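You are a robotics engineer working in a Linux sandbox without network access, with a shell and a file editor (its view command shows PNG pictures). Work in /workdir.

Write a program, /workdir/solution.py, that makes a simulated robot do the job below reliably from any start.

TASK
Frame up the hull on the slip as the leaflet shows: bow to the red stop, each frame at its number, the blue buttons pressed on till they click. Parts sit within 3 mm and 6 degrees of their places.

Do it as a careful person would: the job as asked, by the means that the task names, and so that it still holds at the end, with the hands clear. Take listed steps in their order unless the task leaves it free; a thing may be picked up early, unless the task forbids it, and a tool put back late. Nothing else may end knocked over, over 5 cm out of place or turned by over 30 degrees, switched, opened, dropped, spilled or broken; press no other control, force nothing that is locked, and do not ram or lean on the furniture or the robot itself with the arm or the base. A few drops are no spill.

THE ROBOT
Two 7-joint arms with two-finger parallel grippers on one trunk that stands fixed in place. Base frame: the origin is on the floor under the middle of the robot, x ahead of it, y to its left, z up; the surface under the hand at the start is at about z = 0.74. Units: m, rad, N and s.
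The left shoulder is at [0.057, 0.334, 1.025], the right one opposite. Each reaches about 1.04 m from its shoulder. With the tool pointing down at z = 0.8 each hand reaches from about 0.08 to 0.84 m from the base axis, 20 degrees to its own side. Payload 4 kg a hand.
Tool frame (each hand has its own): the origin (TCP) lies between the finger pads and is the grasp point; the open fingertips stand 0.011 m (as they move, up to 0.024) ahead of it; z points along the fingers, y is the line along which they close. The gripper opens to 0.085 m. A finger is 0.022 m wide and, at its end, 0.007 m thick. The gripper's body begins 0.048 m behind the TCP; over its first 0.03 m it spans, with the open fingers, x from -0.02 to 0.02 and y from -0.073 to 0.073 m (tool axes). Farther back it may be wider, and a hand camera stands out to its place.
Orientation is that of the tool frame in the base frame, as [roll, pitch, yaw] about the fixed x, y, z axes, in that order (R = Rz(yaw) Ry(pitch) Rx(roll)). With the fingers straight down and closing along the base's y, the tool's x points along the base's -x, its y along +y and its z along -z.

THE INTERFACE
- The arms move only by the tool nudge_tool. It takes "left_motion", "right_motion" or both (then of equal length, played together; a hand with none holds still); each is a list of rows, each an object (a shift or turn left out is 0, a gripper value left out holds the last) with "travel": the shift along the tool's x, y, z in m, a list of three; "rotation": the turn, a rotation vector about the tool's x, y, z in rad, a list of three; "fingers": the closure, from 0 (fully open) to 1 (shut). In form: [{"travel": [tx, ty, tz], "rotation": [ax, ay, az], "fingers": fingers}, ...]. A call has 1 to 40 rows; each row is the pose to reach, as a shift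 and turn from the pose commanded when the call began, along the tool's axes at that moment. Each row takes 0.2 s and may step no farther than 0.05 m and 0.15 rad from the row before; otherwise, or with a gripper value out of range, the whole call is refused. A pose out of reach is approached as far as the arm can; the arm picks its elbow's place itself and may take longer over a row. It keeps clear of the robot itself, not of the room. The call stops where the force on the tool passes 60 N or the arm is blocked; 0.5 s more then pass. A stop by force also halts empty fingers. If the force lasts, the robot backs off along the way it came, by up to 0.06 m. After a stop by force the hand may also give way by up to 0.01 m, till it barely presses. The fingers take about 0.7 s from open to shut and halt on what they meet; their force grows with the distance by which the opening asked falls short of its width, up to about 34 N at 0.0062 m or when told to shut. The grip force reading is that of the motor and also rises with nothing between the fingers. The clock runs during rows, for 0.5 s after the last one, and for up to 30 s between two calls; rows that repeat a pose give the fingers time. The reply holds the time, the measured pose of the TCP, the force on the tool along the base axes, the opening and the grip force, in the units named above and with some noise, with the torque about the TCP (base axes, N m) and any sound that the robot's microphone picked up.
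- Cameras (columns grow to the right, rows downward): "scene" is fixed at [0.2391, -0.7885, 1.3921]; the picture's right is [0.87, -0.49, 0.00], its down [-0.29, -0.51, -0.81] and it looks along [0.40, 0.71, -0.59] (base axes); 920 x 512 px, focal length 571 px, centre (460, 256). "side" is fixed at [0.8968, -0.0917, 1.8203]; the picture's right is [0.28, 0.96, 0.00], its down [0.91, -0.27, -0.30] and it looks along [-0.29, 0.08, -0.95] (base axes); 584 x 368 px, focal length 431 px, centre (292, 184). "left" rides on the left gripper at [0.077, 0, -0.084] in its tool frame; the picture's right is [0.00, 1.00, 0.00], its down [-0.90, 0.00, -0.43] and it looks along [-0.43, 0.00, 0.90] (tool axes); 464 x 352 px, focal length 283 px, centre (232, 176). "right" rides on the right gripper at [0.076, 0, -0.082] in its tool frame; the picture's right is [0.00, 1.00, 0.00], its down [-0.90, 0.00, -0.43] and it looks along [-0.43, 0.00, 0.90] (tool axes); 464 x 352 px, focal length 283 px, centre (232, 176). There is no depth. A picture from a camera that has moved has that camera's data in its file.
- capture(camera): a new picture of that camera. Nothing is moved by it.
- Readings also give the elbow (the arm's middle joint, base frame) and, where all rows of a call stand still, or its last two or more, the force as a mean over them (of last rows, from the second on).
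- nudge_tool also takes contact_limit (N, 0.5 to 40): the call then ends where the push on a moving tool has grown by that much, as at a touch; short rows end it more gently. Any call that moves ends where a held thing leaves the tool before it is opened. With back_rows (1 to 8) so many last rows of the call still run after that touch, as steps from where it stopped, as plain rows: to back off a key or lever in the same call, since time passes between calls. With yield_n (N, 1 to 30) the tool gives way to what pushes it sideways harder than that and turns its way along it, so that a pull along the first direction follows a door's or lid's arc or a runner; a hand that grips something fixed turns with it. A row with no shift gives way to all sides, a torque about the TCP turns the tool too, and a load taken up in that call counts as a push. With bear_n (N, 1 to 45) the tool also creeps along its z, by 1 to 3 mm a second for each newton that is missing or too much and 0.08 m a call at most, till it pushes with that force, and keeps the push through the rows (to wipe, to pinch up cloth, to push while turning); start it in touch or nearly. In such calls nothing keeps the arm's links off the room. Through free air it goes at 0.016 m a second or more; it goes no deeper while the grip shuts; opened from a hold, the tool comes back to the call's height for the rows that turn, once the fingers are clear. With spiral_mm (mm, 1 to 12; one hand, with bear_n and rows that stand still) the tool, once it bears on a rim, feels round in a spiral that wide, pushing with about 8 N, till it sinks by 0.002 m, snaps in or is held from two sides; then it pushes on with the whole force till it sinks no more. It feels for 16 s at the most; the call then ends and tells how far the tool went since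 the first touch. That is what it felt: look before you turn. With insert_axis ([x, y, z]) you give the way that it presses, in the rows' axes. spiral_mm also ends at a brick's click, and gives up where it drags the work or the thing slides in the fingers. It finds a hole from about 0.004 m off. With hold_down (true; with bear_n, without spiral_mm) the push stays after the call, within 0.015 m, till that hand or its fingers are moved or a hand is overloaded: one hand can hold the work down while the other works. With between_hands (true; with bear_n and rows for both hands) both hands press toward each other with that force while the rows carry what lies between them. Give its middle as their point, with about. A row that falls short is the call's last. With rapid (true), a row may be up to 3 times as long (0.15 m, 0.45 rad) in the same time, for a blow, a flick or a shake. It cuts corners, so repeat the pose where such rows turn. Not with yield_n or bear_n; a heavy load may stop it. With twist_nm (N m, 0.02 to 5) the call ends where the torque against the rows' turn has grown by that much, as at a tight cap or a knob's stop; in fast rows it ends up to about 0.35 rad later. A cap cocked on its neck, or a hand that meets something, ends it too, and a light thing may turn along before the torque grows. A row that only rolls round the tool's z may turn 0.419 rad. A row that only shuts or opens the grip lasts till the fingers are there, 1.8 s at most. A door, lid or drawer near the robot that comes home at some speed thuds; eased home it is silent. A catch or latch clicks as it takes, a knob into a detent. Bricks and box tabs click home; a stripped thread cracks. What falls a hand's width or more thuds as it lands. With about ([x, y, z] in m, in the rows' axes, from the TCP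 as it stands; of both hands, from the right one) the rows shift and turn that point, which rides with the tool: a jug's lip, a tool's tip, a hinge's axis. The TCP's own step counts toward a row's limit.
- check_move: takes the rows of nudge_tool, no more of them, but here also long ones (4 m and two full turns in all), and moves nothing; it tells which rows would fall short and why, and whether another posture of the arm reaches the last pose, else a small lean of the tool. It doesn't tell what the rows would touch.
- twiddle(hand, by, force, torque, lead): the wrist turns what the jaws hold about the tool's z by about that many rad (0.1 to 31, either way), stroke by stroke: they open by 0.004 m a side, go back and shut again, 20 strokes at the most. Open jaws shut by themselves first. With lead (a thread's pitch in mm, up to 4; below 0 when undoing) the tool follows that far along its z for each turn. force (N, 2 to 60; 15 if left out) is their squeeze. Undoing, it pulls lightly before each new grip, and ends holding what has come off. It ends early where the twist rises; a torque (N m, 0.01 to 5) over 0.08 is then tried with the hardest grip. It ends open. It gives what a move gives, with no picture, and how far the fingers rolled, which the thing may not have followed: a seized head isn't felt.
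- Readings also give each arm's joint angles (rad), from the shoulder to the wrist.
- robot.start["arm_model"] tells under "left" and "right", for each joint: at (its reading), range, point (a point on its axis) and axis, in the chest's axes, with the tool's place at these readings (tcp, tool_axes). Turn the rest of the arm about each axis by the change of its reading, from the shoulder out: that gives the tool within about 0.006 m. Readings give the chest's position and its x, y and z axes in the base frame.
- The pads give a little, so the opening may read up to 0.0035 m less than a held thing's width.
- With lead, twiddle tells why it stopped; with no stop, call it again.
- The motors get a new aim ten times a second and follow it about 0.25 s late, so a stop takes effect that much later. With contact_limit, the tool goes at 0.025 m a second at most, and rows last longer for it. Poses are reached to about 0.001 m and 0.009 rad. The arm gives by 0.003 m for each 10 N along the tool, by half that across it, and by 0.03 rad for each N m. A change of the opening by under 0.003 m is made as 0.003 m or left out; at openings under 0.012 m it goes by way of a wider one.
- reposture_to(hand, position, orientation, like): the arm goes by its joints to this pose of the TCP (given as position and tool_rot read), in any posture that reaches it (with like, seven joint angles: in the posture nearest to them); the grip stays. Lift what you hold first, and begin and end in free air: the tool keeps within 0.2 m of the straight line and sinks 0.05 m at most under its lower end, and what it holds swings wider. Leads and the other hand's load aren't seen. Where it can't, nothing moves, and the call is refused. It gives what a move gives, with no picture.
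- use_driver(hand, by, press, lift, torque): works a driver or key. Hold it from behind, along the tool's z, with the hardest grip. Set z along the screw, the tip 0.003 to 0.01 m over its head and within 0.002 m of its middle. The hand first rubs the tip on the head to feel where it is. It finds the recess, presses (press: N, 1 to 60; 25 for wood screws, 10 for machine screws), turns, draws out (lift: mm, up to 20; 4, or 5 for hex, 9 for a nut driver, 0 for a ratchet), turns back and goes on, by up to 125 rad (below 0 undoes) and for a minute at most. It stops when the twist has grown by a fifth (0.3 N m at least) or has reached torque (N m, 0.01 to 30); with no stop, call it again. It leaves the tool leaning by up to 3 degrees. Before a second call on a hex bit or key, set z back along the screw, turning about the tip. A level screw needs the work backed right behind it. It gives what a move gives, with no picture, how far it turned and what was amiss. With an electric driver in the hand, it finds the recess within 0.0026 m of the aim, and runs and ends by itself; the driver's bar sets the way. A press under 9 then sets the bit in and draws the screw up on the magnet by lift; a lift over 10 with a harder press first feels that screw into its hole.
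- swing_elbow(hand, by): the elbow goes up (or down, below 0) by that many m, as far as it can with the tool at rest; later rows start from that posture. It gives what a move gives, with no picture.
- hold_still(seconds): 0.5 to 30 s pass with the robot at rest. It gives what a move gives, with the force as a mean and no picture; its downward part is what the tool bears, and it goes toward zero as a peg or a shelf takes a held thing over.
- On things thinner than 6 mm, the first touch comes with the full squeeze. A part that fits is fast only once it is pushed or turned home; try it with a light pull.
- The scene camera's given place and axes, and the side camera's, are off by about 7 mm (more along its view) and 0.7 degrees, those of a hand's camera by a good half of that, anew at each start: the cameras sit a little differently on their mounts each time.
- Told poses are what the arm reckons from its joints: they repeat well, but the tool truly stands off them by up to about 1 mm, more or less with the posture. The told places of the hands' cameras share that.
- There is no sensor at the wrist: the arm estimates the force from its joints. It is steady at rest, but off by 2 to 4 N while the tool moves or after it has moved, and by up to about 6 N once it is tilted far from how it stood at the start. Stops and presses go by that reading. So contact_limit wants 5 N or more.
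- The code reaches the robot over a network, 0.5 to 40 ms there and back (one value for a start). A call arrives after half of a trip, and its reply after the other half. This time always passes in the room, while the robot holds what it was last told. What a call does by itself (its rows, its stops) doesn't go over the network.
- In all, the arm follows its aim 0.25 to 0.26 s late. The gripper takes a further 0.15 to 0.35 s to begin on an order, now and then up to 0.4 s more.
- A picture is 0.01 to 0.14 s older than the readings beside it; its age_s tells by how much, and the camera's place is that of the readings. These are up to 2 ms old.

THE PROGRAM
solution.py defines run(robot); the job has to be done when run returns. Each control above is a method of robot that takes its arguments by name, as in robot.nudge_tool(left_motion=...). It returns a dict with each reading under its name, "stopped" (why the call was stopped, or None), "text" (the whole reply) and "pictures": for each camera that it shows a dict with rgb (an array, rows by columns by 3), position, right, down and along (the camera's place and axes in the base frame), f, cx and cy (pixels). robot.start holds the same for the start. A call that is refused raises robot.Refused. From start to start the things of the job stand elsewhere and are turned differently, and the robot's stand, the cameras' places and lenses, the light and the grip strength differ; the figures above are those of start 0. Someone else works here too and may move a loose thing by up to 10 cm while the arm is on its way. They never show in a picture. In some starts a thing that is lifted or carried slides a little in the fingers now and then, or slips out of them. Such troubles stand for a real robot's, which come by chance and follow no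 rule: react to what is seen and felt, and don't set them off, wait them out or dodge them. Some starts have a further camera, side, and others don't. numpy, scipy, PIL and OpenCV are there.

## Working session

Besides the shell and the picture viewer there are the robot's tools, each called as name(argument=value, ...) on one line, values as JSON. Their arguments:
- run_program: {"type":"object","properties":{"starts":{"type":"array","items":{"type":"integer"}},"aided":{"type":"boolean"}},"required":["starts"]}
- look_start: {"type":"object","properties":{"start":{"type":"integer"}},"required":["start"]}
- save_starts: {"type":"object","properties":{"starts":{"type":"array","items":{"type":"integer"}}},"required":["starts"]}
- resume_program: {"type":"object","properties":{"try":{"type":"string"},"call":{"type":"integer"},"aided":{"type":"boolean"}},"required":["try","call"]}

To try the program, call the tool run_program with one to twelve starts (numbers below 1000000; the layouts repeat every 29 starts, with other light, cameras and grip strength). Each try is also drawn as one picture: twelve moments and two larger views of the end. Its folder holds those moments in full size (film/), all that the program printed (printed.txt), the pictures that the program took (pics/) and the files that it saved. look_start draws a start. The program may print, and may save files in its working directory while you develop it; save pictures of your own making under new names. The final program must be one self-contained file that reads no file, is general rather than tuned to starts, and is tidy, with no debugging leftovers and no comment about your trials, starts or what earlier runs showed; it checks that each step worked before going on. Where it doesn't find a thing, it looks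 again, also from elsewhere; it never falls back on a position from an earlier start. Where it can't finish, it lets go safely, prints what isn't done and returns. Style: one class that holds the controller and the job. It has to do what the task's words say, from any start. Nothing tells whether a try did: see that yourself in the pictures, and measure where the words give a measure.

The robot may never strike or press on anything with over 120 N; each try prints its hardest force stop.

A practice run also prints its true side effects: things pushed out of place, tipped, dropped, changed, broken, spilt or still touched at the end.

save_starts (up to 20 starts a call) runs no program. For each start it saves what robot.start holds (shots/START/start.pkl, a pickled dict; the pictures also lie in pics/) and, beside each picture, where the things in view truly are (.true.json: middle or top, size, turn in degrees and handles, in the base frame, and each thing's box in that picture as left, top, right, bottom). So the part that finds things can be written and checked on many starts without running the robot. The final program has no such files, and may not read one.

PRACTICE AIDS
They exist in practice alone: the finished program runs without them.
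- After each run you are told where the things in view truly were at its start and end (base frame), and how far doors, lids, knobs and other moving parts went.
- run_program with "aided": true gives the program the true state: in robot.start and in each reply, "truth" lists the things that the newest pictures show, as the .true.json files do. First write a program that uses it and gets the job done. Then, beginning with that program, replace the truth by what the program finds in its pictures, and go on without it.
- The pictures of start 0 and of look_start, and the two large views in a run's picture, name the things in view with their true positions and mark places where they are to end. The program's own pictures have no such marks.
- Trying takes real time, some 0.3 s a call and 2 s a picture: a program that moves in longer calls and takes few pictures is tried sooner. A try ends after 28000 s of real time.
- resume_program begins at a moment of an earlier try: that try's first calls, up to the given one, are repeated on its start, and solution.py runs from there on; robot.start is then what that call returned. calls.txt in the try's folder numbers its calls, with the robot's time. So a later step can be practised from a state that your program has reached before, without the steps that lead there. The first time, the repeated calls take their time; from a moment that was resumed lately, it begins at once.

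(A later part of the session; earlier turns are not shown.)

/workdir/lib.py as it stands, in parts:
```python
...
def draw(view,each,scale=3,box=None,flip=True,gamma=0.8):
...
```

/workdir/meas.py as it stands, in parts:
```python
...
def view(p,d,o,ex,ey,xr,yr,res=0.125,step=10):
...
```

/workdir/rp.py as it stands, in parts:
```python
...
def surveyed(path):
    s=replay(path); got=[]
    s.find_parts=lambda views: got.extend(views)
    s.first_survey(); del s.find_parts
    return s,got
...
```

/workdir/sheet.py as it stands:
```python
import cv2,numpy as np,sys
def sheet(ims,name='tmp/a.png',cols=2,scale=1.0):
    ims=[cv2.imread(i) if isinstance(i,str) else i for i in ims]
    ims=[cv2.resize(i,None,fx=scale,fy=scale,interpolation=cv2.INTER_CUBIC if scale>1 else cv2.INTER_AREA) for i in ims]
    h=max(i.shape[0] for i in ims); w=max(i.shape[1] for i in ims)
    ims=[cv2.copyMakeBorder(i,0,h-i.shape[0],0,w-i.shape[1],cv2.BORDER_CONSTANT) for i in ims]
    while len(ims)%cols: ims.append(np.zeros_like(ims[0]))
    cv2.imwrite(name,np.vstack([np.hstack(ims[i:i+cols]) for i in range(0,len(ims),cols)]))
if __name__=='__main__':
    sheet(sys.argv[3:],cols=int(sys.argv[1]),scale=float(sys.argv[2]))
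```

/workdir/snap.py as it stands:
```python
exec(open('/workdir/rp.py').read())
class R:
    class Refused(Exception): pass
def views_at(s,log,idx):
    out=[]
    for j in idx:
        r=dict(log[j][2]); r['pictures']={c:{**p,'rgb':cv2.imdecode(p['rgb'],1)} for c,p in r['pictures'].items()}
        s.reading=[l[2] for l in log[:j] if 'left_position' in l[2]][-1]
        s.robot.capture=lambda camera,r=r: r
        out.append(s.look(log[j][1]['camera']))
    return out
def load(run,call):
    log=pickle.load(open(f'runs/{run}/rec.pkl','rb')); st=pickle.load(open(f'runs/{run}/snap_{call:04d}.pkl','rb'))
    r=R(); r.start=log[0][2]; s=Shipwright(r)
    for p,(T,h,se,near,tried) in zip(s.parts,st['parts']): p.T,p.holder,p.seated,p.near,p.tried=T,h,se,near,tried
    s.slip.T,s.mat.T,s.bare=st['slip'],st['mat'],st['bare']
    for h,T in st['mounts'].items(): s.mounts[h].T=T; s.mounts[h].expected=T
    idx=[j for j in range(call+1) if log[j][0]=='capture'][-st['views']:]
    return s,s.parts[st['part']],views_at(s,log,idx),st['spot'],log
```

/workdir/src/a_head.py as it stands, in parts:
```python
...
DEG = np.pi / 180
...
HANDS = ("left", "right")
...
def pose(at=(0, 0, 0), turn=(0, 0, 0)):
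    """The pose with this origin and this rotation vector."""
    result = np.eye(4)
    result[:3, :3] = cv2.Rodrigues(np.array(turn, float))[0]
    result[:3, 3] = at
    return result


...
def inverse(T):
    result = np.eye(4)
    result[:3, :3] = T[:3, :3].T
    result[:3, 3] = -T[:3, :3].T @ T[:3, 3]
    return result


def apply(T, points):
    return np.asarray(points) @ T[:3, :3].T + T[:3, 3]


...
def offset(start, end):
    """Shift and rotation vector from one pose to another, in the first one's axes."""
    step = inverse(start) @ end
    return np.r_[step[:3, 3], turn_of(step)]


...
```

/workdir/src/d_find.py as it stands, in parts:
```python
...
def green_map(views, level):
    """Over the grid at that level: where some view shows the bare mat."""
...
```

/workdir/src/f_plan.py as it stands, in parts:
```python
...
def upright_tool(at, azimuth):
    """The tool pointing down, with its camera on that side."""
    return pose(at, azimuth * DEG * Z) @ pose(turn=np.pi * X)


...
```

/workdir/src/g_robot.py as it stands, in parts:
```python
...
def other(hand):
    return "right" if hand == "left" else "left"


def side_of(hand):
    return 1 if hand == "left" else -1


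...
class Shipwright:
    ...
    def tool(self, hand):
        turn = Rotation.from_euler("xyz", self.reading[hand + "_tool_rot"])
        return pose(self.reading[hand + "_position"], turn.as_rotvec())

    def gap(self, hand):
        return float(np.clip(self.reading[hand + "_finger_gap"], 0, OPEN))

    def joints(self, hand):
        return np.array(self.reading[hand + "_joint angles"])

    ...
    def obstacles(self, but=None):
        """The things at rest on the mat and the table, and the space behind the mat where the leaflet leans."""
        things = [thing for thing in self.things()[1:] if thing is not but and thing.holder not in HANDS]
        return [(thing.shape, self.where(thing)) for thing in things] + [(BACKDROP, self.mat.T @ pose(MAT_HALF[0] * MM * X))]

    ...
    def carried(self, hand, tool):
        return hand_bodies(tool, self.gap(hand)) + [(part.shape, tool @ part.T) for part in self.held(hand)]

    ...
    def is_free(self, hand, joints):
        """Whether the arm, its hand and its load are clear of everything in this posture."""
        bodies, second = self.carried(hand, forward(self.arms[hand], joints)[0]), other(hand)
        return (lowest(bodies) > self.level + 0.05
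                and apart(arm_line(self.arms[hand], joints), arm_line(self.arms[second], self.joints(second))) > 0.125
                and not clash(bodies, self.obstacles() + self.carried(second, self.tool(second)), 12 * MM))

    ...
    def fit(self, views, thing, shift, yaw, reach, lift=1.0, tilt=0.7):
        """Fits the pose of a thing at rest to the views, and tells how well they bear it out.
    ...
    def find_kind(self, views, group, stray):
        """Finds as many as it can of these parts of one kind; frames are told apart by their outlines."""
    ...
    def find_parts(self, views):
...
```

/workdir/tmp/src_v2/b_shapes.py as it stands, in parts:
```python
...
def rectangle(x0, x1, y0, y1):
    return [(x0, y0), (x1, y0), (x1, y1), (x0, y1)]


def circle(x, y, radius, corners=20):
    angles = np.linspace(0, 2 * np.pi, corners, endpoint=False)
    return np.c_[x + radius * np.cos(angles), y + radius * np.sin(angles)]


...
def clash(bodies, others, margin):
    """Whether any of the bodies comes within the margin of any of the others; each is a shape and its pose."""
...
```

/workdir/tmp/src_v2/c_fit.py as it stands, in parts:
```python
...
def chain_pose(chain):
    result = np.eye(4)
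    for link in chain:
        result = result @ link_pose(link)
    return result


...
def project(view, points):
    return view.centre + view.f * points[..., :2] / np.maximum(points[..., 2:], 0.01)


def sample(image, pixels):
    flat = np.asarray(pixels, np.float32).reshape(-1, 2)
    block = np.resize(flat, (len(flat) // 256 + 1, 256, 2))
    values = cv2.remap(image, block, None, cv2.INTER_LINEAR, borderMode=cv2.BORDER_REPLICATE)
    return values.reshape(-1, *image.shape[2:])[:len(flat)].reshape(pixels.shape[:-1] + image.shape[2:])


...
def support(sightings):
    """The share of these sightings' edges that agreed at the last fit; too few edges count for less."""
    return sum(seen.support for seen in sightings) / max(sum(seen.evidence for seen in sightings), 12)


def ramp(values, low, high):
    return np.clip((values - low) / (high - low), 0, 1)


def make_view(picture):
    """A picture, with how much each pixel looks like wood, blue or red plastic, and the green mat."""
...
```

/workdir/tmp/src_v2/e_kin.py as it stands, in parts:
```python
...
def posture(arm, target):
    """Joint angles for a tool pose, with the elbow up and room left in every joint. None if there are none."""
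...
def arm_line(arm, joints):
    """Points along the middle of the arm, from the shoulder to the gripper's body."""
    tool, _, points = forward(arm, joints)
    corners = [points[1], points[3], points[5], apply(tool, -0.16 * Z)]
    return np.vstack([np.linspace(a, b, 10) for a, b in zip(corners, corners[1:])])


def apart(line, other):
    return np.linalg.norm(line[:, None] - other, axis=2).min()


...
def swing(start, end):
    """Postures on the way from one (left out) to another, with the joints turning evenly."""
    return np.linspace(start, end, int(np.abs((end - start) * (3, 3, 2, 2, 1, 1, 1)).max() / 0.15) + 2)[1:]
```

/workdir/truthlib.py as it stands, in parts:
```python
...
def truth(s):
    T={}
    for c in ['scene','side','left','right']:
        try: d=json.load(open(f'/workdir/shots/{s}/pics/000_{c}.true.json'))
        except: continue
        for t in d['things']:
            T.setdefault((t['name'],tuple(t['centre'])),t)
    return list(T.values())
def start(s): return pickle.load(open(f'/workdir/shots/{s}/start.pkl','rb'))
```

```bash
cd /workdir; cat t15.py; cat rp.py; grep -m30 -E "found|slip|calibration|mat " runs/019_start192/printed.txt | cut -c1-140; ls runs/019_start192 | head -20; cat truthlib.py
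```

```text
exec(open('rp.py').read())
import re
L=[]
def note(*a):
    if a[0]=='  found': L.append(a)
    if a[0]=='slip': L.append(('slip','slip',np.r_[np.sort(a[1])[::-1][:6],a[2]]))
for r in sys.argv[1:]:
    L.clear(); t=time.time(); s,views=surveyed('runs/'+r); s.find_parts(views)
    tr=truth(int(re.search(r'start(\d+)',r).group(1))%29); out=[]
    for p in s.parts:
        if p.T is None: out.append('MISSING '+p.name); continue
        m=s.middle(p); k=min(tr,key=lambda t:np.linalg.norm(np.array(t['centre'])-m))
        if np.linalg.norm(np.array(k['centre'])-m)>0.008 or not (p.kind in k['name'] or 'deck' in k['name']): out.append(f"OFF {p.name} {m}")
        if p.kind=='frame' and k['name']=='hull frame' and round(max(k['size'][:2])*1000)!=FRAME_WIDTHS[int(p.name[-1])-1]: out.append('WRONG '+p.name)
    print(r,f'{time.time()-t:.0f}s',L[0][2],*(f"{k}:{min([float(a[2]) for a in L if k in a[1]],default=0):.2f}" for k in ('keel','deck','frame','stringer')),out,flush=True)
    pickle.dump((s.slip.T,s.mat.T,s.bare,[p.T for p in s.parts],[m.T for m in s.mounts.values()]),open('tmp/state_%s.pkl'%r,'wb'))
"""offline helpers: state at the end of the first survey's pictures of a recorded run"""
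exec(open('/workdir/lib.py').read())
_state={'calls':0}
VERB=True
def note(*a):
    if a[0] in ('nudge_tool','reposture_to','hold_still') and not any(a[1:]): return
    if VERB: print(f"[{_state['calls']}]",*a)
SHOWN=[]
def show(name,seen): SHOWN.append((name,seen,_state['calls']))
from fake import Replay,Done
from truthlib import truth
def replay(path,stop=None):
    r=Replay(path,stop); s=Shipwright(r); r.owner=s; r.state=_state; return s
def surveyed(path):
    s=replay(path); got=[]
    s.find_parts=lambda views: got.extend(views)
    s.first_survey(); del s.find_parts
    return s,got
def overlay(s,views,things,name='tmp/a.png',cols=3,scale=2,box=None):
    seen=s.sightings(views,things)
    keep=things[0].T; refine(seen,[loosen(things[0],0.001,0.001)],(1,)); things[0].T=keep
    sheet([draw(v,LAST,scale,box,flip=False) for v in views],name,cols)
    return seen
def snapshot(*a): pass
[20] slip [ 0.03  0.02  0.76 -0.03 -0.02  0.09 -0.14 -0.14  0.06  0.78  0.    0.06 -0.14 -0.15  0.1   0.75 -0.12 -0.3  -0.26 -0.03 -0.2  -0.
[44] calibration 0.73 [ 0.576 -0.057  0.768] [2.585 2.627 3.095 2.427 1.326 0.543] [ 0.766  0.902  1.745  3.698  4.248 -8.794]
[44] mat 0.63 [ 0.465 -0.084  0.748] [-0.    -0.    -0.035]
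[44]   found keel 0.61 [ 0.429 -0.088  0.785] [ -0.2   0.  -90.1]
[44]   found aft deck 0.73 [ 0.423 -0.403  0.766] [ -0.9   0.1 -90. ]
[44]   found fore deck 0.73 [ 0.603 -0.43   0.763] [ -4.8  10.6 -49.4]
[44]   found frame 3 0.71 [0.403 0.178 0.774] [-0.2  0.1  0.1]
[44]   found frame 1 0.70 [0.403 0.264 0.774] [-0.3 -0.2  0.1]
[44]   found frame 6 0.68 [0.403 0.221 0.774] [  -0.1   -0.2 -179.9]
[44]   found frame 4 0.68 [0.527 0.307 0.774] [-0.1 -0.1 -0.2]
[44]   found frame 7 0.66 [0.527 0.264 0.774] [-0.5 -0.3 -0.4]
[44]   found frame 2 0.66 [0.527 0.221 0.774] [-0.4 -0.5 -0.3]
[44]   found frame 5 0.66 [0.527 0.178 0.773] [ -0.4  -0.7 179.8]
[44]   found port stringer 0.72 [ 0.337 -0.112  0.755] [ 1.   1.2 89. ]
[44]   found starboard stringer 0.65 [ 0.388 -0.08   0.755] [ 1.1  1.2 89.9]
[44]   found aft button 0.9 [ 0.297 -0.45   0.752]
[44]   found fore button -0.0 [ 0.3   -0.476  0.752]
[83]   found keel 0.75 [ 0.394 -0.087  0.766] [0.   1.   0.09]
[124] observe hull 0.75 slip [ 0.  -0.1  0.3  0.6] keel 
[131] observe hull 0.70 slip [-0.1 -0.1  0.3  0.3] keel 
fit_in frame 1: it slipped out of the fingers
[174]   found frame 1 0.41 [0.404 0.307 0.765] [-0.99 -0.   -0.15]
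[214] observe hull 0.62 slip [ 0.8 -0.1 -0.3  1.1] keel [-0.1  0.  -2.5]
[220] observe hull 0.63 slip [ 0.1  0.1 -0.4 -0.7] keel [-0.1  0.  -1.1]
[223] observe hull 0.61 slip [-0.4  0.1  0.2  0.3] keel [-0.   0.   0.1]
[228] observe hull 0.57 slip [-0.7 -0.2  0.2  1.7] keel [ -0.1   0.  -54.7]
[231] observe hull 0.62 slip [ 1.1  0.1 -0.3 -0.3] keel [-0.2  0.   3.3]
[237] observe hull 0.62 slip [ 0.2  0.3 -0.  -3.7] keel [-0.1  0.  31.9]
[240] observe hull 0.62 slip [-0.1 -0.  -0.2  2.8] keel [-0.1  0.   2.6]
[247] observe hull 0.61 slip [ 0.1 -0.2  0.2 -1.1] keel [-0.1  0.  30.9]
calls.txt
film
film.png
fit_0054_close.jpg
fit_0057_close.jpg
fit_0083_seek.jpg
fit_0094_close.jpg
fit_0097_close.jpg
fit_0106_observe.jpg
fit_0111_observe.jpg
fit_0124_observe.jpg
fit_0131_observe.jpg
fit_0144_close.jpg
fit_0147_close.jpg
fit_0174_seek.jpg
fit_0183_close.jpg
fit_0186_close.jpg
fit_0195_observe.jpg
fit_0200_observe.jpg
fit_0214_observe.jpg
import json,pickle
def truth(s):
    T={}
    for c in ['scene','side','left','right']:
        try: d=json.load(open(f'/workdir/shots/{s}/pics/000_{c}.true.json'))
        except: continue
        for t in d['things']:
            T.setdefault((t['name'],tuple(t['centre'])),t)
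    return list(T.values())
def start(s): return pickle.load(open(f'/workdir/shots/{s}/start.pkl','rb'))
```

```bash
cd /workdir; cat lib.py | head -30; cat > t22.py <<'EOF'
exec(open('rp.py').read())
s,views=surveyed('runs/019_start192')
TRACE=True
s.bare |= green_map(views, s.level)
s.find_kind(views,[p for p in s.parts if p.kind=='frame'],False)
tr=truth(192%29)
for t in tr:
    if 'frame' in t['name']: print(t['name'],t['centre'],t['size'],t.get('turn'))
ims=[v.rgb[...,::-1].astype('u1') for v in views]
while len(ims)%4: ims.append(ims[0]*0)
cv2.imwrite('tmp/a.png',np.vstack([np.hstack(ims[i:i+4]) for i in range(0,len(ims),4)]))
EOF
OMP_NUM_THREADS=1 python t22.py 2>&1 | grep -E "frame 8|hull frame|found" | cut -c1-130
```

```text
import glob as _g, pickle, sys, time
for _f in sorted(_g.glob('/workdir/src/[a-y]_*.py')):
    exec(compile(open(_f).read(),_f,'exec'),globals())
np.set_printoptions(suppress=True,linewidth=200,precision=3)
from sheet import sheet
def draw(view,each,scale=3,box=None,flip=True,gamma=0.8):
    im=(255*(view.rgb[...,::-1]/255.)**gamma).astype('u1')
    im=cv2.resize(im,None,fx=scale,fy=scale,interpolation=cv2.INTER_CUBIC)
    allp=[]
    for e in each:
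        if e.seen.view is not view: continue
        px=edge_geometry(e.seen,e.index,[])[0]; allp.append(px)
        for p,a in zip(px,e.agree):
            q=((p+0.5)*scale-0.5)*16
            cv2.circle(im,(int(q[0]),int(q[1])),20,(0,255,255) if a>0.35 else (255,0,255) if a>0.12 else (0,0,255),-1,cv2.LINE_AA,4)
    if box=='auto' and allp:
        p=np.vstack(allp); lo=np.maximum(p.min(0)-12,0).astype(int); hi=(p.max(0)+12).astype(int); box=(lo[0],lo[1],hi[0],hi[1])
    if box and box!='auto': im=im[box[1]*scale:box[3]*scale,box[0]*scale:box[2]*scale]
    return im[::-1,::-1].copy() if flip else im
def tool_of(read,h):
    T=pose(read[h+'_position']); T[:3,:3]=Rotation.from_euler('xyz',read[h+'_tool_rot']).as_matrix(); return T
def rview(view,T,xr,yr,res=0.125,step=10,gamma=0.8,gain=1):
    "T: camera <- plane (x right, y down), mm ranges"
    xs=np.arange(xr[0],xr[1],res); ys=np.arange(yr[0],yr[1],res)
    XX,YY=np.meshgrid(xs,ys); P=apply(T,np.stack([XX,YY,0*XX],-1)*MM)
    im=cv2.remap(view.rgb[...,::-1].copy(),project(view,P).astype('f'),None,cv2.INTER_CUBIC)
    im=(255*np.clip(im*gain/255,0,1)**gamma).astype('u1'); ov=im.copy()
    for x in range(int(np.ceil(xr[0]/step))*step,xr[1],step):
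        u=int(round((x-xr[0])/res)); cv2.line(ov,(u,0),(u,im.shape[0]),(255,0,255),1)
        for i in(im,ov): cv2.putText(i,str(x),(u+2,12),0,0.42,(0,255,255),1)
[44]     ? frame 8 0.45 0.42 [0.408 0.264 0.774] [-0.8  0.3  0.3]
[44]     ? frame 8 0.49 0.38 [0.416 0.218 0.775] [ 0.7 -0.1  9.2]
[44]     ? frame 8 0.46 0.39 [0.534 0.264 0.774] [-0.1  1.3 -0.6]
[44]     ? frame 8 0.42 0.36 [0.538 0.219 0.773] [ 1.5 -0.2  4.7]
[44]     ? frame 8 0.50 0.34 [0.418 0.176 0.773] [-0.2  0.6  5.1]
[44]     ? frame 8 0.43 0.37 [0.39  0.223 0.772] [0.9 2.6 3.5]
[44]     ? frame 8 0.41 0.30 [0.51  0.179 0.773] [  -0.9    1.4 -179. ]
[44]     ? frame 8 0.43 0.37 [0.388 0.181 0.772] [-0.5  0.3  6.5]
[44]     ? frame 8 0.45 0.40 [0.515 0.221 0.774] [-0.1  1.5  1. ]
[44]     ? frame 8 0.41 0.37 [0.545 0.179 0.773] [ 1.4 -2.1 -2. ]
[44]   found frame 3 0.71 [0.403 0.178 0.774] [-0.2  0.1  0.1]
[44]   found frame 1 0.70 [0.403 0.264 0.774] [-0.3 -0.2  0.1]
[44]   found frame 6 0.68 [0.403 0.221 0.774] [  -0.1   -0.2 -179.9]
[44]   found frame 4 0.68 [0.527 0.307 0.774] [-0.1 -0.1 -0.2]
[44]   found frame 7 0.66 [0.527 0.264 0.774] [-0.5 -0.3 -0.4]
[44]   found frame 2 0.66 [0.527 0.221 0.774] [-0.4 -0.5 -0.3]
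[44]   found frame 5 0.66 [0.527 0.178 0.773] [ -0.4  -0.7 179.8]
hull frame [0.403, 0.264, 0.773] [0.004, 0.072, 0.05] None
hull frame [0.527, 0.221, 0.773] [0.004, 0.084, 0.05] None
hull frame [0.403, 0.178, 0.773] [0.004, 0.092, 0.05] None
hull frame [0.527, 0.307, 0.773] [0.004, 0.1, 0.05] None
hull frame [0.527, 0.178, 0.773] [0.004, 0.096, 0.05] None
hull frame [0.403, 0.221, 0.773] [0.004, 0.088, 0.05] None
hull frame [0.527, 0.264, 0.773] [0.004, 0.078, 0.05] None
hull frame [0.403, 0.307, 0.773] [0.004, 0.062, 0.05] None
```

```bash
cd /workdir; cat > t22.py <<'EOF'
exec(open('rp.py').read())
s,views=surveyed('runs/019_start192')
s.find_parts(views)
TRACE=True
p=s.parts[8]
s.find_kind(views,[p],False)
trial=Record(shape=p.shape,T=pose((0.403,0.307,s.level),90*DEG*Z),holder=None)
print(s.fit(views,trial,4,2.5,10), trial.T[:3,3],[round(support([x]),2) for x in s.seen])
ims=[draw(v,LAST,1,None,False) for v in views]
while len(ims)%4: ims.append(ims[0]*0)
cv2.imwrite('tmp/a.png',np.vstack([np.hstack(ims[i:i+4]) for i in range(0,len(ims),4)]))
EOF
OMP_NUM_THREADS=1 python t22.py 2>&1 | tail -8 | cut -c1-130
```

```text
[44]   found frame 5 0.66 [0.527 0.178 0.773] [ -0.4  -0.7 179.8]
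[44]   found port stringer 0.72 [ 0.337 -0.112  0.755] [ 1.   1.2 89. ]
[44]   found starboard stringer 0.65 [ 0.388 -0.08   0.755] [ 1.1  1.2 89.9]
[44]   found aft button 0.9 [ 0.297 -0.45   0.752]
[44]   found fore button -0.0 [ 0.3   -0.476  0.752]
[44]     ? frame 8 0.69 0.66 [0.403 0.307 0.774] [-0.5  0.5  0.2]
[44]   found frame 8 0.69 [0.403 0.307 0.774] [-0.5  0.5  0.2]
0.2502616602500999 [0.406 0.298 0.748] [np.float64(0.29), np.float64(0.28), np.float64(0.21), 0.0, 0.0, 0.0, 0.0, 0.0, 0.0, 0.0, 0
```

View /workdir/tmp/a.png

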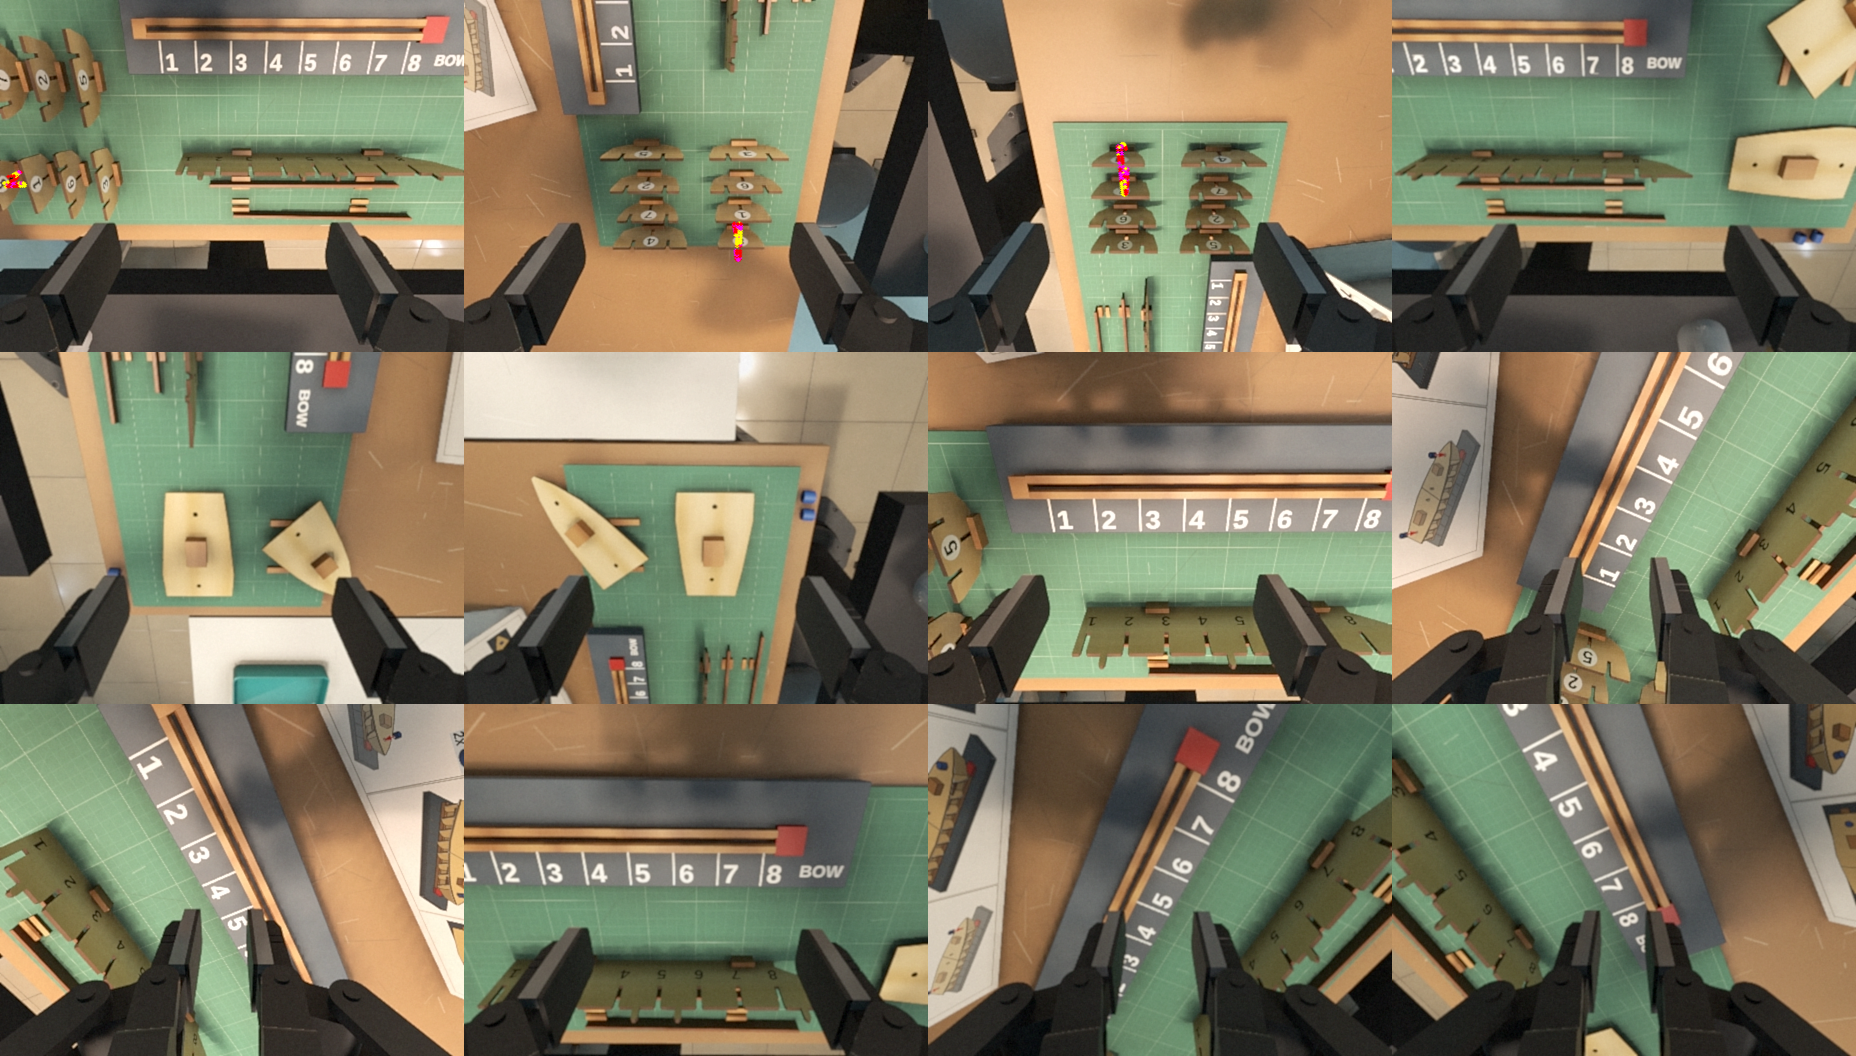

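```bash
cd /workdir; python - <<'EOF'
from truthlib import *
print(sorted({t['name'] for s in range(29) for t in truth(s)}))
for s in range(0,29,3):
    for t in truth(s):
        if 'leaf' in t['name'] or 'mat' in t['name']: print(s,t['name'],t['centre'],t['size'],{k:v for k,v in t.items() if k not in('name','centre','size','box')})
EOF
grep -n "no free way" runs/019_start203/printed.txt | head -3; grep -B6 -m1 "no free way" runs/019_start203/printed.txt | cut -c1-150; ls t2[01].py; sed -n 1,30p t21.py
```

```text
['aft deck', 'building slip', 'deck button', 'fore deck', 'hull frame', 'keel', 'stringer']
367:fit_in fore button: the right arm has no free way
368:park left: the left arm has no free way
369:park right: the right arm has no free way
[1312] pressed 5 2
[1314] in hand fore button 0.47 0.66 [-0.2 -0.  -0.2 -0.7  9.2 -0. ] 1
[1314] observe hull 0.54 slip [-0.1  0.6 -0.2 -1.2] keel [-0.1  0.2 69.9]
[1320] in hand fore button 0.68 0.82 [  0.7   0.6   0.2  -6.7 -35.4  -1.4] 1
[1320] observe hull 0.61 slip [-0.2 -1.   0.1  4.9] keel [-0.1  0.2  2.5]
[1320] seated fore button 0.82 0.4 mm 0.9 deg
fit_in fore button: the right arm has no free way
t20.py
t21.py
exec(open('rp.py').read())
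s=replay('runs/014_start76')
views,s.mounts,s.slip.T,s.mat.T,ps=pickle.load(open('tmp/ex76.pkl','rb'))
for p,(T,h) in zip(s.parts,ps): p.T,p.holder=T,h
b=s.parts[-2]; print(s.parts[-1].T)
b.T=pose((0.297,-0.451,0.748),90*DEG*Y)@pose(-BUTTON.middle)
print(s.fit(views,b,1.5,5,6,1.5,0.2),b.share,b.weakest)
seen=s.sightings(views,[b]); refine(seen,[loosen(b,0.001,0.001)],(1,))
print([(round(x.support,1),round(x.evidence,1)) for x in seen])
def bx(v):
    c=project(v,apply(chain_pose(v.chain),s.middle(b))).astype(int); return (max(c[0]-60,0),max(c[1]-50,0),c[0]+60,c[1]+50)
sheet([draw(v,LAST,4,bx(v),flip=False) for v in views],'tmp/a.png',3)
```

```bash
cd /workdir; cat > t23.py <<'EOF'
exec(open('snap.py').read())
s,part,views,spot,log=load('019_start203',1124)
s.reading=[l[2] for l in log[:1321] if 'left_position' in l[2]][-1]
for h in HANDS: print(h,s.tool(h)[:3,3],s.joints(h),s.gap(h))
print('apart',apart(*(arm_line(s.arms[h],s.joints(h)) for h in HANDS)))
for m in (0.012,0.02,0.03,0.05): print(m,clash(s.carried('left',s.tool('left')),s.carried('right',s.tool('right')),m),[clash(s.carried(h,s.tool(h)),s.obstacles(),m) for h in HANDS])
for l in log[1321:1330]: print(l[0],l[1].keys(),l[2].get('left_position'),l[2].get('right_position'))
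s.reading=[l[2] for l in log if 'left_position' in l[2]][-1]
for h in HANDS: print(h,s.tool(h)[:3,3],s.joints(h),s.gap(h))
print('apart',apart(*(arm_line(s.arms[h],s.joints(h)) for h in HANDS)))
print([s.is_free(h,s.joints(h)) for h in HANDS])
for h in HANDS:
    spot = upright_tool([0.36, side_of(h) * 0.56, s.level + 0.27], 0); j=posture(s.arms[h],spot)
    print(h,[round(apart(arm_line(s.arms[h],q),arm_line(s.arms[other(h)],s.joints(other(h)))),3) for q in swing(s.joints(h),j)][:12])
    print(h,[int(s.is_free(h,q)) for q in swing(s.joints(h),j)])
EOF
python t23.py
```

```text
left [ 0.628 -0.076  0.915] [1.018 1.058 0.003 1.063 1.138 1.283 1.1  ] 0.0607
right [0.593 0.008 1.014] [ 0.696  0.89  -0.019  0.614  0.302  1.682  1.412] 0.085
apart 0.1252462678878923
0.012 False [False, False]
0.02 False [False, False]
0.03 False [False, False]
0.05 True [False, False]
nudge_tool dict_keys(['left_motion']) [0.6281, -0.0772, 0.9406] [0.5933, 0.0082, 1.0142]
left [ 0.628 -0.077  0.941] [ 1.016  1.025 -0.002  1.047  1.127  1.306  1.145] 0.0607
right [0.593 0.008 1.014] [ 0.696  0.89  -0.019  0.614  0.302  1.682  1.412] 0.085
apart 0.11291751619677927
[np.False_, np.False_]
left [np.float64(0.114), np.float64(0.108), np.float64(0.103), np.float64(0.1), np.float64(0.096), np.float64(0.094), np.float64(0.075), np.float64(0.049), np.float64(0.023), np.float64(0.007), np.float64(0.014), np.float64(0.04)]
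left [0, 0, 0, 0, 0, 0, 0, 0, 0, 0, 0, 0, 0, 0, 0, 0, 1, 1, 1, 1, 1, 1, 1, 1, 1, 1, 1, 1, 1, 1, 1, 1, 1, 1]
right [np.float64(0.127), np.float64(0.141), np.float64(0.153), np.float64(0.165), np.float64(0.177), np.float64(0.188), np.float64(0.2), np.float64(0.204), np.float64(0.209), np.float64(0.216), np.float64(0.223), np.float64(0.231)]
right [1, 0, 0, 0, 0, 0, 1, 1, 1, 1, 1, 1, 1, 1, 1, 1, 1, 1, 1, 1, 1, 1, 1, 1, 1, 1, 1, 1]
```

```bash
cd /workdir; python - <<'EOF'
import cv2,numpy as np
ims=[cv2.resize(cv2.imread(f'shots/{s}/pics/000_scene.png'),(460,256),interpolation=cv2.INTER_AREA) for s in range(0,29,2)][:16]
while len(ims)%4: ims.append(ims[0]*0)
cv2.imwrite('tmp/a.png',np.vstack([np.hstack(ims[i:i+4]) for i in range(0,len(ims),4)]))
EOF
```

```text
(no output)
```

View /workdir/tmp/a.png

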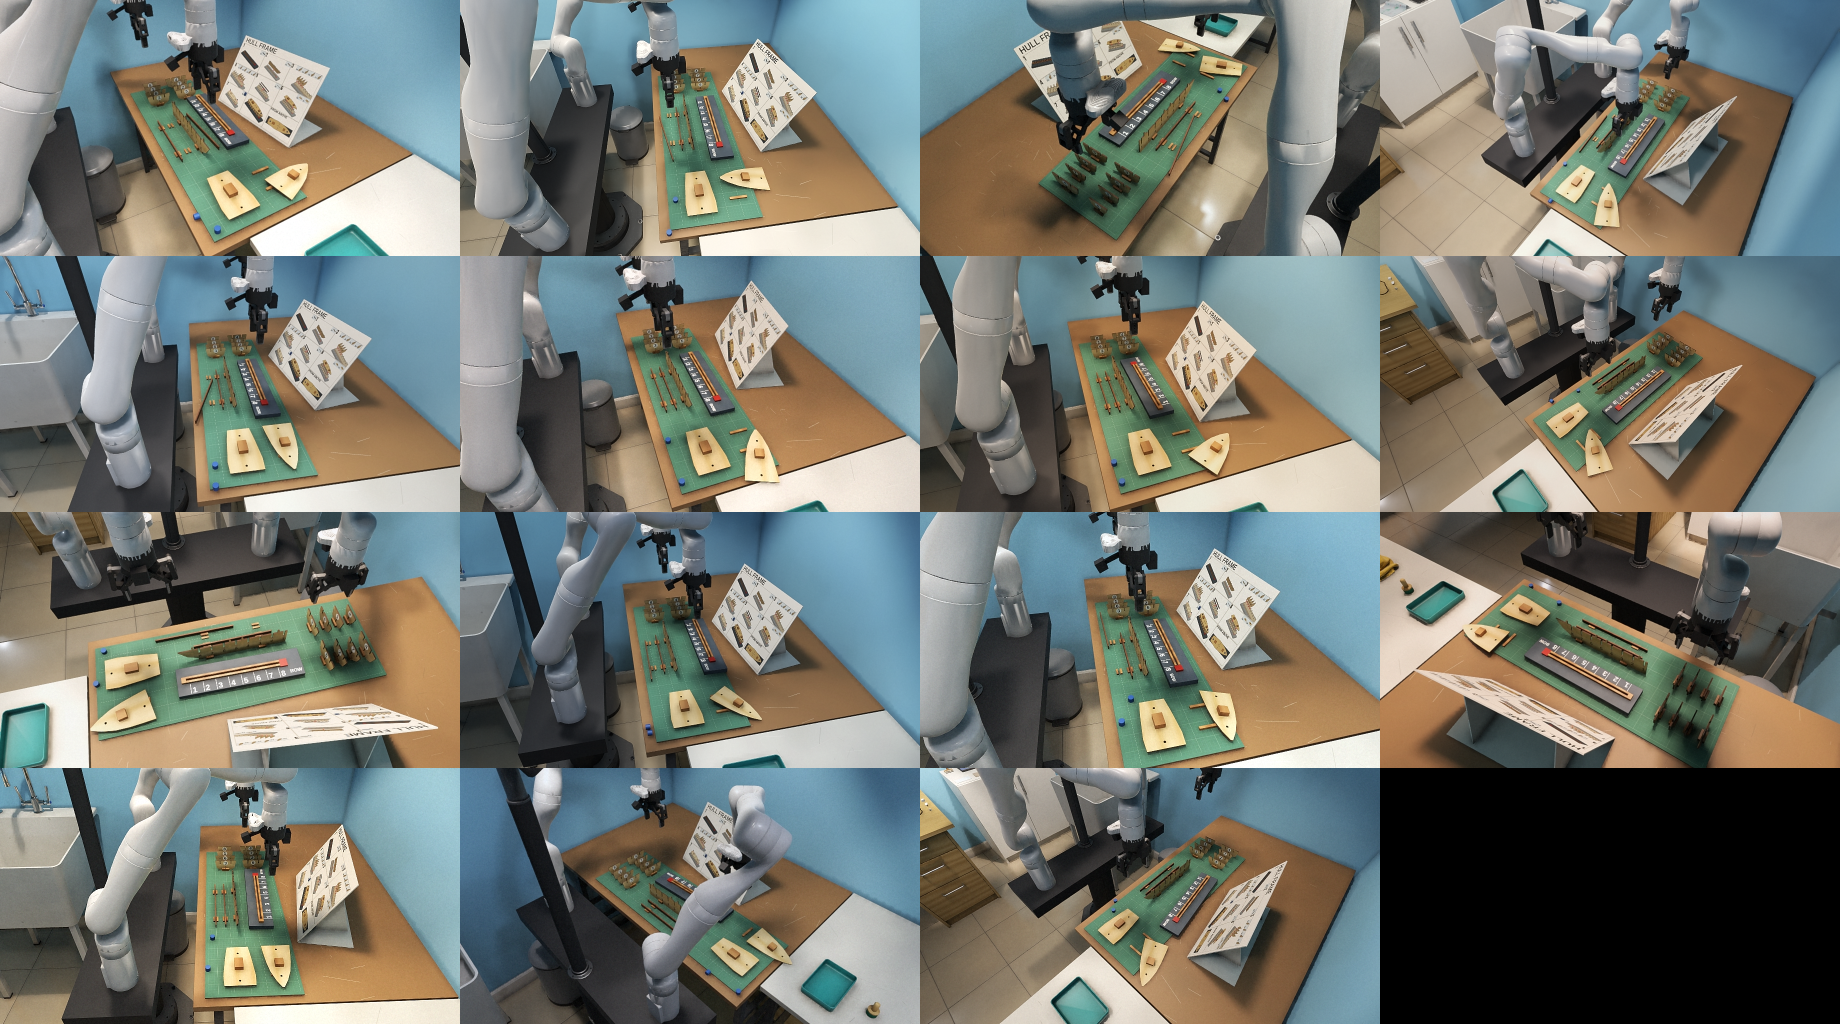

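```bash
cd /workdir; cat > t24.py <<'EOF'
exec(open('rp.py').read())
VERB=False
from scipy.optimize import minimize
def white(view):
    rgb=cv2.GaussianBlur(view.rgb,(0,0),1.0)
    return (ramp(rgb.min(2)/(rgb.max(2)+1),0.62,0.78)*ramp(rgb[...,1],70,110)).astype('f')
def rim(w,l,lean,inset):
    u=np.linspace(0,1,16,endpoint=False)[:,None]
    c=np.array(rectangle(inset,l-inset,-w/2+inset,w/2-inset)); p=np.vstack([a+u*(b-a) for a,b in zip(c,np.roll(c,-1,0))])
    return np.c_[p[:,0]*np.sin(lean),p[:,1],p[:,0]*np.cos(lean)]
def score(views,Ts,w,l,lean,inset):
    tot=0
    pts=np.einsum('nij,pj->npi',Ts[:,:3,:3],np.vstack([rim(w,l,lean,inset),rim(w,l,lean,-inset)]))+Ts[:,None,:3,3]
    for v in views:
        P=apply(chain_pose(v.chain),pts); px=project(v,P)
        ok=((px>0)&(px<v.size)).all(-1)&(P[...,2]>0.05); a=sample(v.white,px)
        n=pts.shape[1]//2; tot=tot+((a[:,:n]-a[:,n:])*ok[:,:n]*ok[:,n:]).sum(1)
    return tot
def find(views,mat):
    T=mat@pose((0.21,0,-0.008))
    for span,inset in ((1,0.02),(0.2,0.008),(0.06,0.004)):
        Ts=np.array([T@pose((x*span,y*span,0),a*span*Z) for x in np.linspace(-.08,.08,9) for y in np.linspace(-.2,.2,17) for a in np.linspace(-.35,.35,11)])
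        sc=score(views,Ts,0.42,0.3,30*DEG,inset); T=Ts[sc.argmax()]
    return T,sc.max()
ims=[]
for r in sys.argv[1:]:
    s,views=surveyed('runs/'+r)
    st=[make_view(p) for p in s.robot.start['pictures'].values()]
    for v in st: v.chain=[inverse(v.told)]
    for v in views+st: v.white=white(v)
    out=[]
    for vs in (views,st,views+st):
        t=time.time(); T,sc=find(vs,s.mat.T); o=offset(s.mat.T,T); out.append(f"{o[0]*1e3:.0f} {o[1]*1e3:.0f} {o[5]/DEG:.1f} sc {sc:.0f}")
    f=lambda q:-score(views+st,(T@pose((q[0]/1e3,q[1]/1e3,0),q[2]/300*Z))[None],0.42+q[3]/1e3,0.3+q[4]/1e3,30*DEG+q[5]/300,0.004)[0]
    m=minimize(f,np.zeros(6),method='Nelder-Mead',options=dict(initial_simplex=np.vstack([np.zeros(6),8*np.eye(6)])))
    print(r,out,np.round(m.x),round(-m.fun),f'{time.time()-t:.1f}s',flush=True)
    v=st[0]; im=v.rgb[...,::-1].astype('u1').copy()
    for p in project(v,apply(chain_pose(v.chain)@T,rim(.42,.3,30*DEG,0))): cv2.circle(im,tuple(int(x) for x in p),2,(0,0,255),-1)
    ims.append(cv2.resize(im,(460,256),interpolation=cv2.INTER_AREA))
while len(ims)%4: ims.append(ims[0]*0)
cv2.imwrite('tmp/a.png',np.vstack([np.hstack(ims[i:i+4]) for i in range(0,len(ims),4)]))
EOF
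OMP_NUM_THREADS=1 python t24.py 019_start192 019_start203 018_start180 017_start67 017_start105 014_start114 013_start22 013_start5
```

```text
019_start192 ['232 11 9.1 sc 70', '229 19 9.8 sc 63', '233 19 8.4 sc 119'] [-0.  2.  0.  8.  7. -8.] 139 0.8s
019_start203 ['214 -18 9.1 sc 67', '210 -12 4.1 sc 40', '216 -9 8.7 sc 95'] [-0. -1.  0. -0.  0. 12.] 99 0.7sTraceback (most recent call last):
  File "/workdir/t24.py", line 27, in <module>
    s,views=surveyed('runs/'+r)
            ~~~~~~~~^^^^^^^^^^^
  File "<string>", line 15, in surveyed
  File "<string>", line 13, in replay
  File "/workdir/fake.py", line 6, in __init__
    def __init__(s,path,stop=None): s.log=pickle.load(open(path+'/rec.pkl','rb')); s.start=s.log[0][2]; s.i=0; s.stop=stop
                                                      ~~~~^^^^^^^^^^^^^^^^^^^^^^
FileNotFoundError: [Errno 2] No such file or directory: 'runs/018_start180/rec.pkl'
```

```bash
cd /workdir; ls runs/*/rec.pkl | tr '\n' ' '; OMP_NUM_THREADS=1 python t24.py 017_start180 017_start67 017_start105 014_start114 013_start22 013_start5 012_start27 012_start9
```

```text
runs/006_start8/rec.pkl runs/007_start0/rec.pkl runs/008_start1/rec.pkl runs/008_start12/rec.pkl runs/008_start15/rec.pkl runs/008_start17/rec.pkl runs/008_start18/rec.pkl runs/008_start23/rec.pkl runs/008_start26/rec.pkl runs/008_start3/rec.pkl runs/008_start5/rec.pkl runs/008_start6/rec.pkl runs/008_start7/rec.pkl runs/008_start9/rec.pkl runs/009_start8/rec.pkl runs/010_start8/rec.pkl runs/011_start8/rec.pkl runs/012_start18/rec.pkl runs/012_start27/rec.pkl runs/012_start3/rec.pkl runs/012_start5/rec.pkl runs/012_start7/rec.pkl runs/012_start9/rec.pkl runs/013_start22/rec.pkl runs/013_start5/rec.pkl runs/014_start114/rec.pkl runs/014_start151/rec.pkl runs/014_start38/rec.pkl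 runs/014_start76/rec.pkl runs/017_start105/rec.pkl runs/017_start145/rec.pkl runs/017_start180/rec.pkl runs/017_start67/rec.pkl runs/019_start192/rec.pkl runs/019_start203/rec.pkl 017_start180 ['202 61 -6.7 sc 76', '208 58 -7.2 sc 74', '203 58 -7.0 sc 150'] [ 1. -1.  0. -1. -1.  2.] 153 0.7s
017_start67 ['188 2 -0.0 sc 94', '196 1 1.0 sc 61', '190 -0 -0.2 sc 144'] [  0.   1.   1.   3.  -2. -13.] 166 0.7s
017_start105 ['233 12 9.3 sc 65', '237 5 8.0 sc 70', '235 5 8.4 sc 115'] [-0. -0. -0. -1.  2.  3.] 117 0.6s
014_start114 ['230 -27 -1.4 sc 65', '229 -25 -3.2 sc 69', '233 -27 -1.9 sc 122'] [-0. -1.  0.  3. -0.  6.] 132 0.7s
013_start22 ['209 -17 5.9 sc 78', '211 -14 5.4 sc 75', '211 -14 5.6 sc 151'] [ 0. -0.  1.  1. -4. -3.] 157 0.7s
013_start5 ['226 24 -4.7 sc 60', '231 25 -4.1 sc 52', '230 24 -4.3 sc 102'] [-1. -0. -0.  4.  4. -0.] 117 0.7s
012_start27 ['231 -26 -1.8 sc 61', '230 -30 -0.2 sc 65', '230 -22 -1.0 sc 119'] [ 1. -6.  1.  9.  0. -1.] 143 0.7s
012_start9 ['190 2 0.2 sc 86', '186 -1 -0.2 sc 83', '188 -3 -0.2 sc 153'] [-0.  1.  1.  5. -4. -1.] 170 0.7s
```

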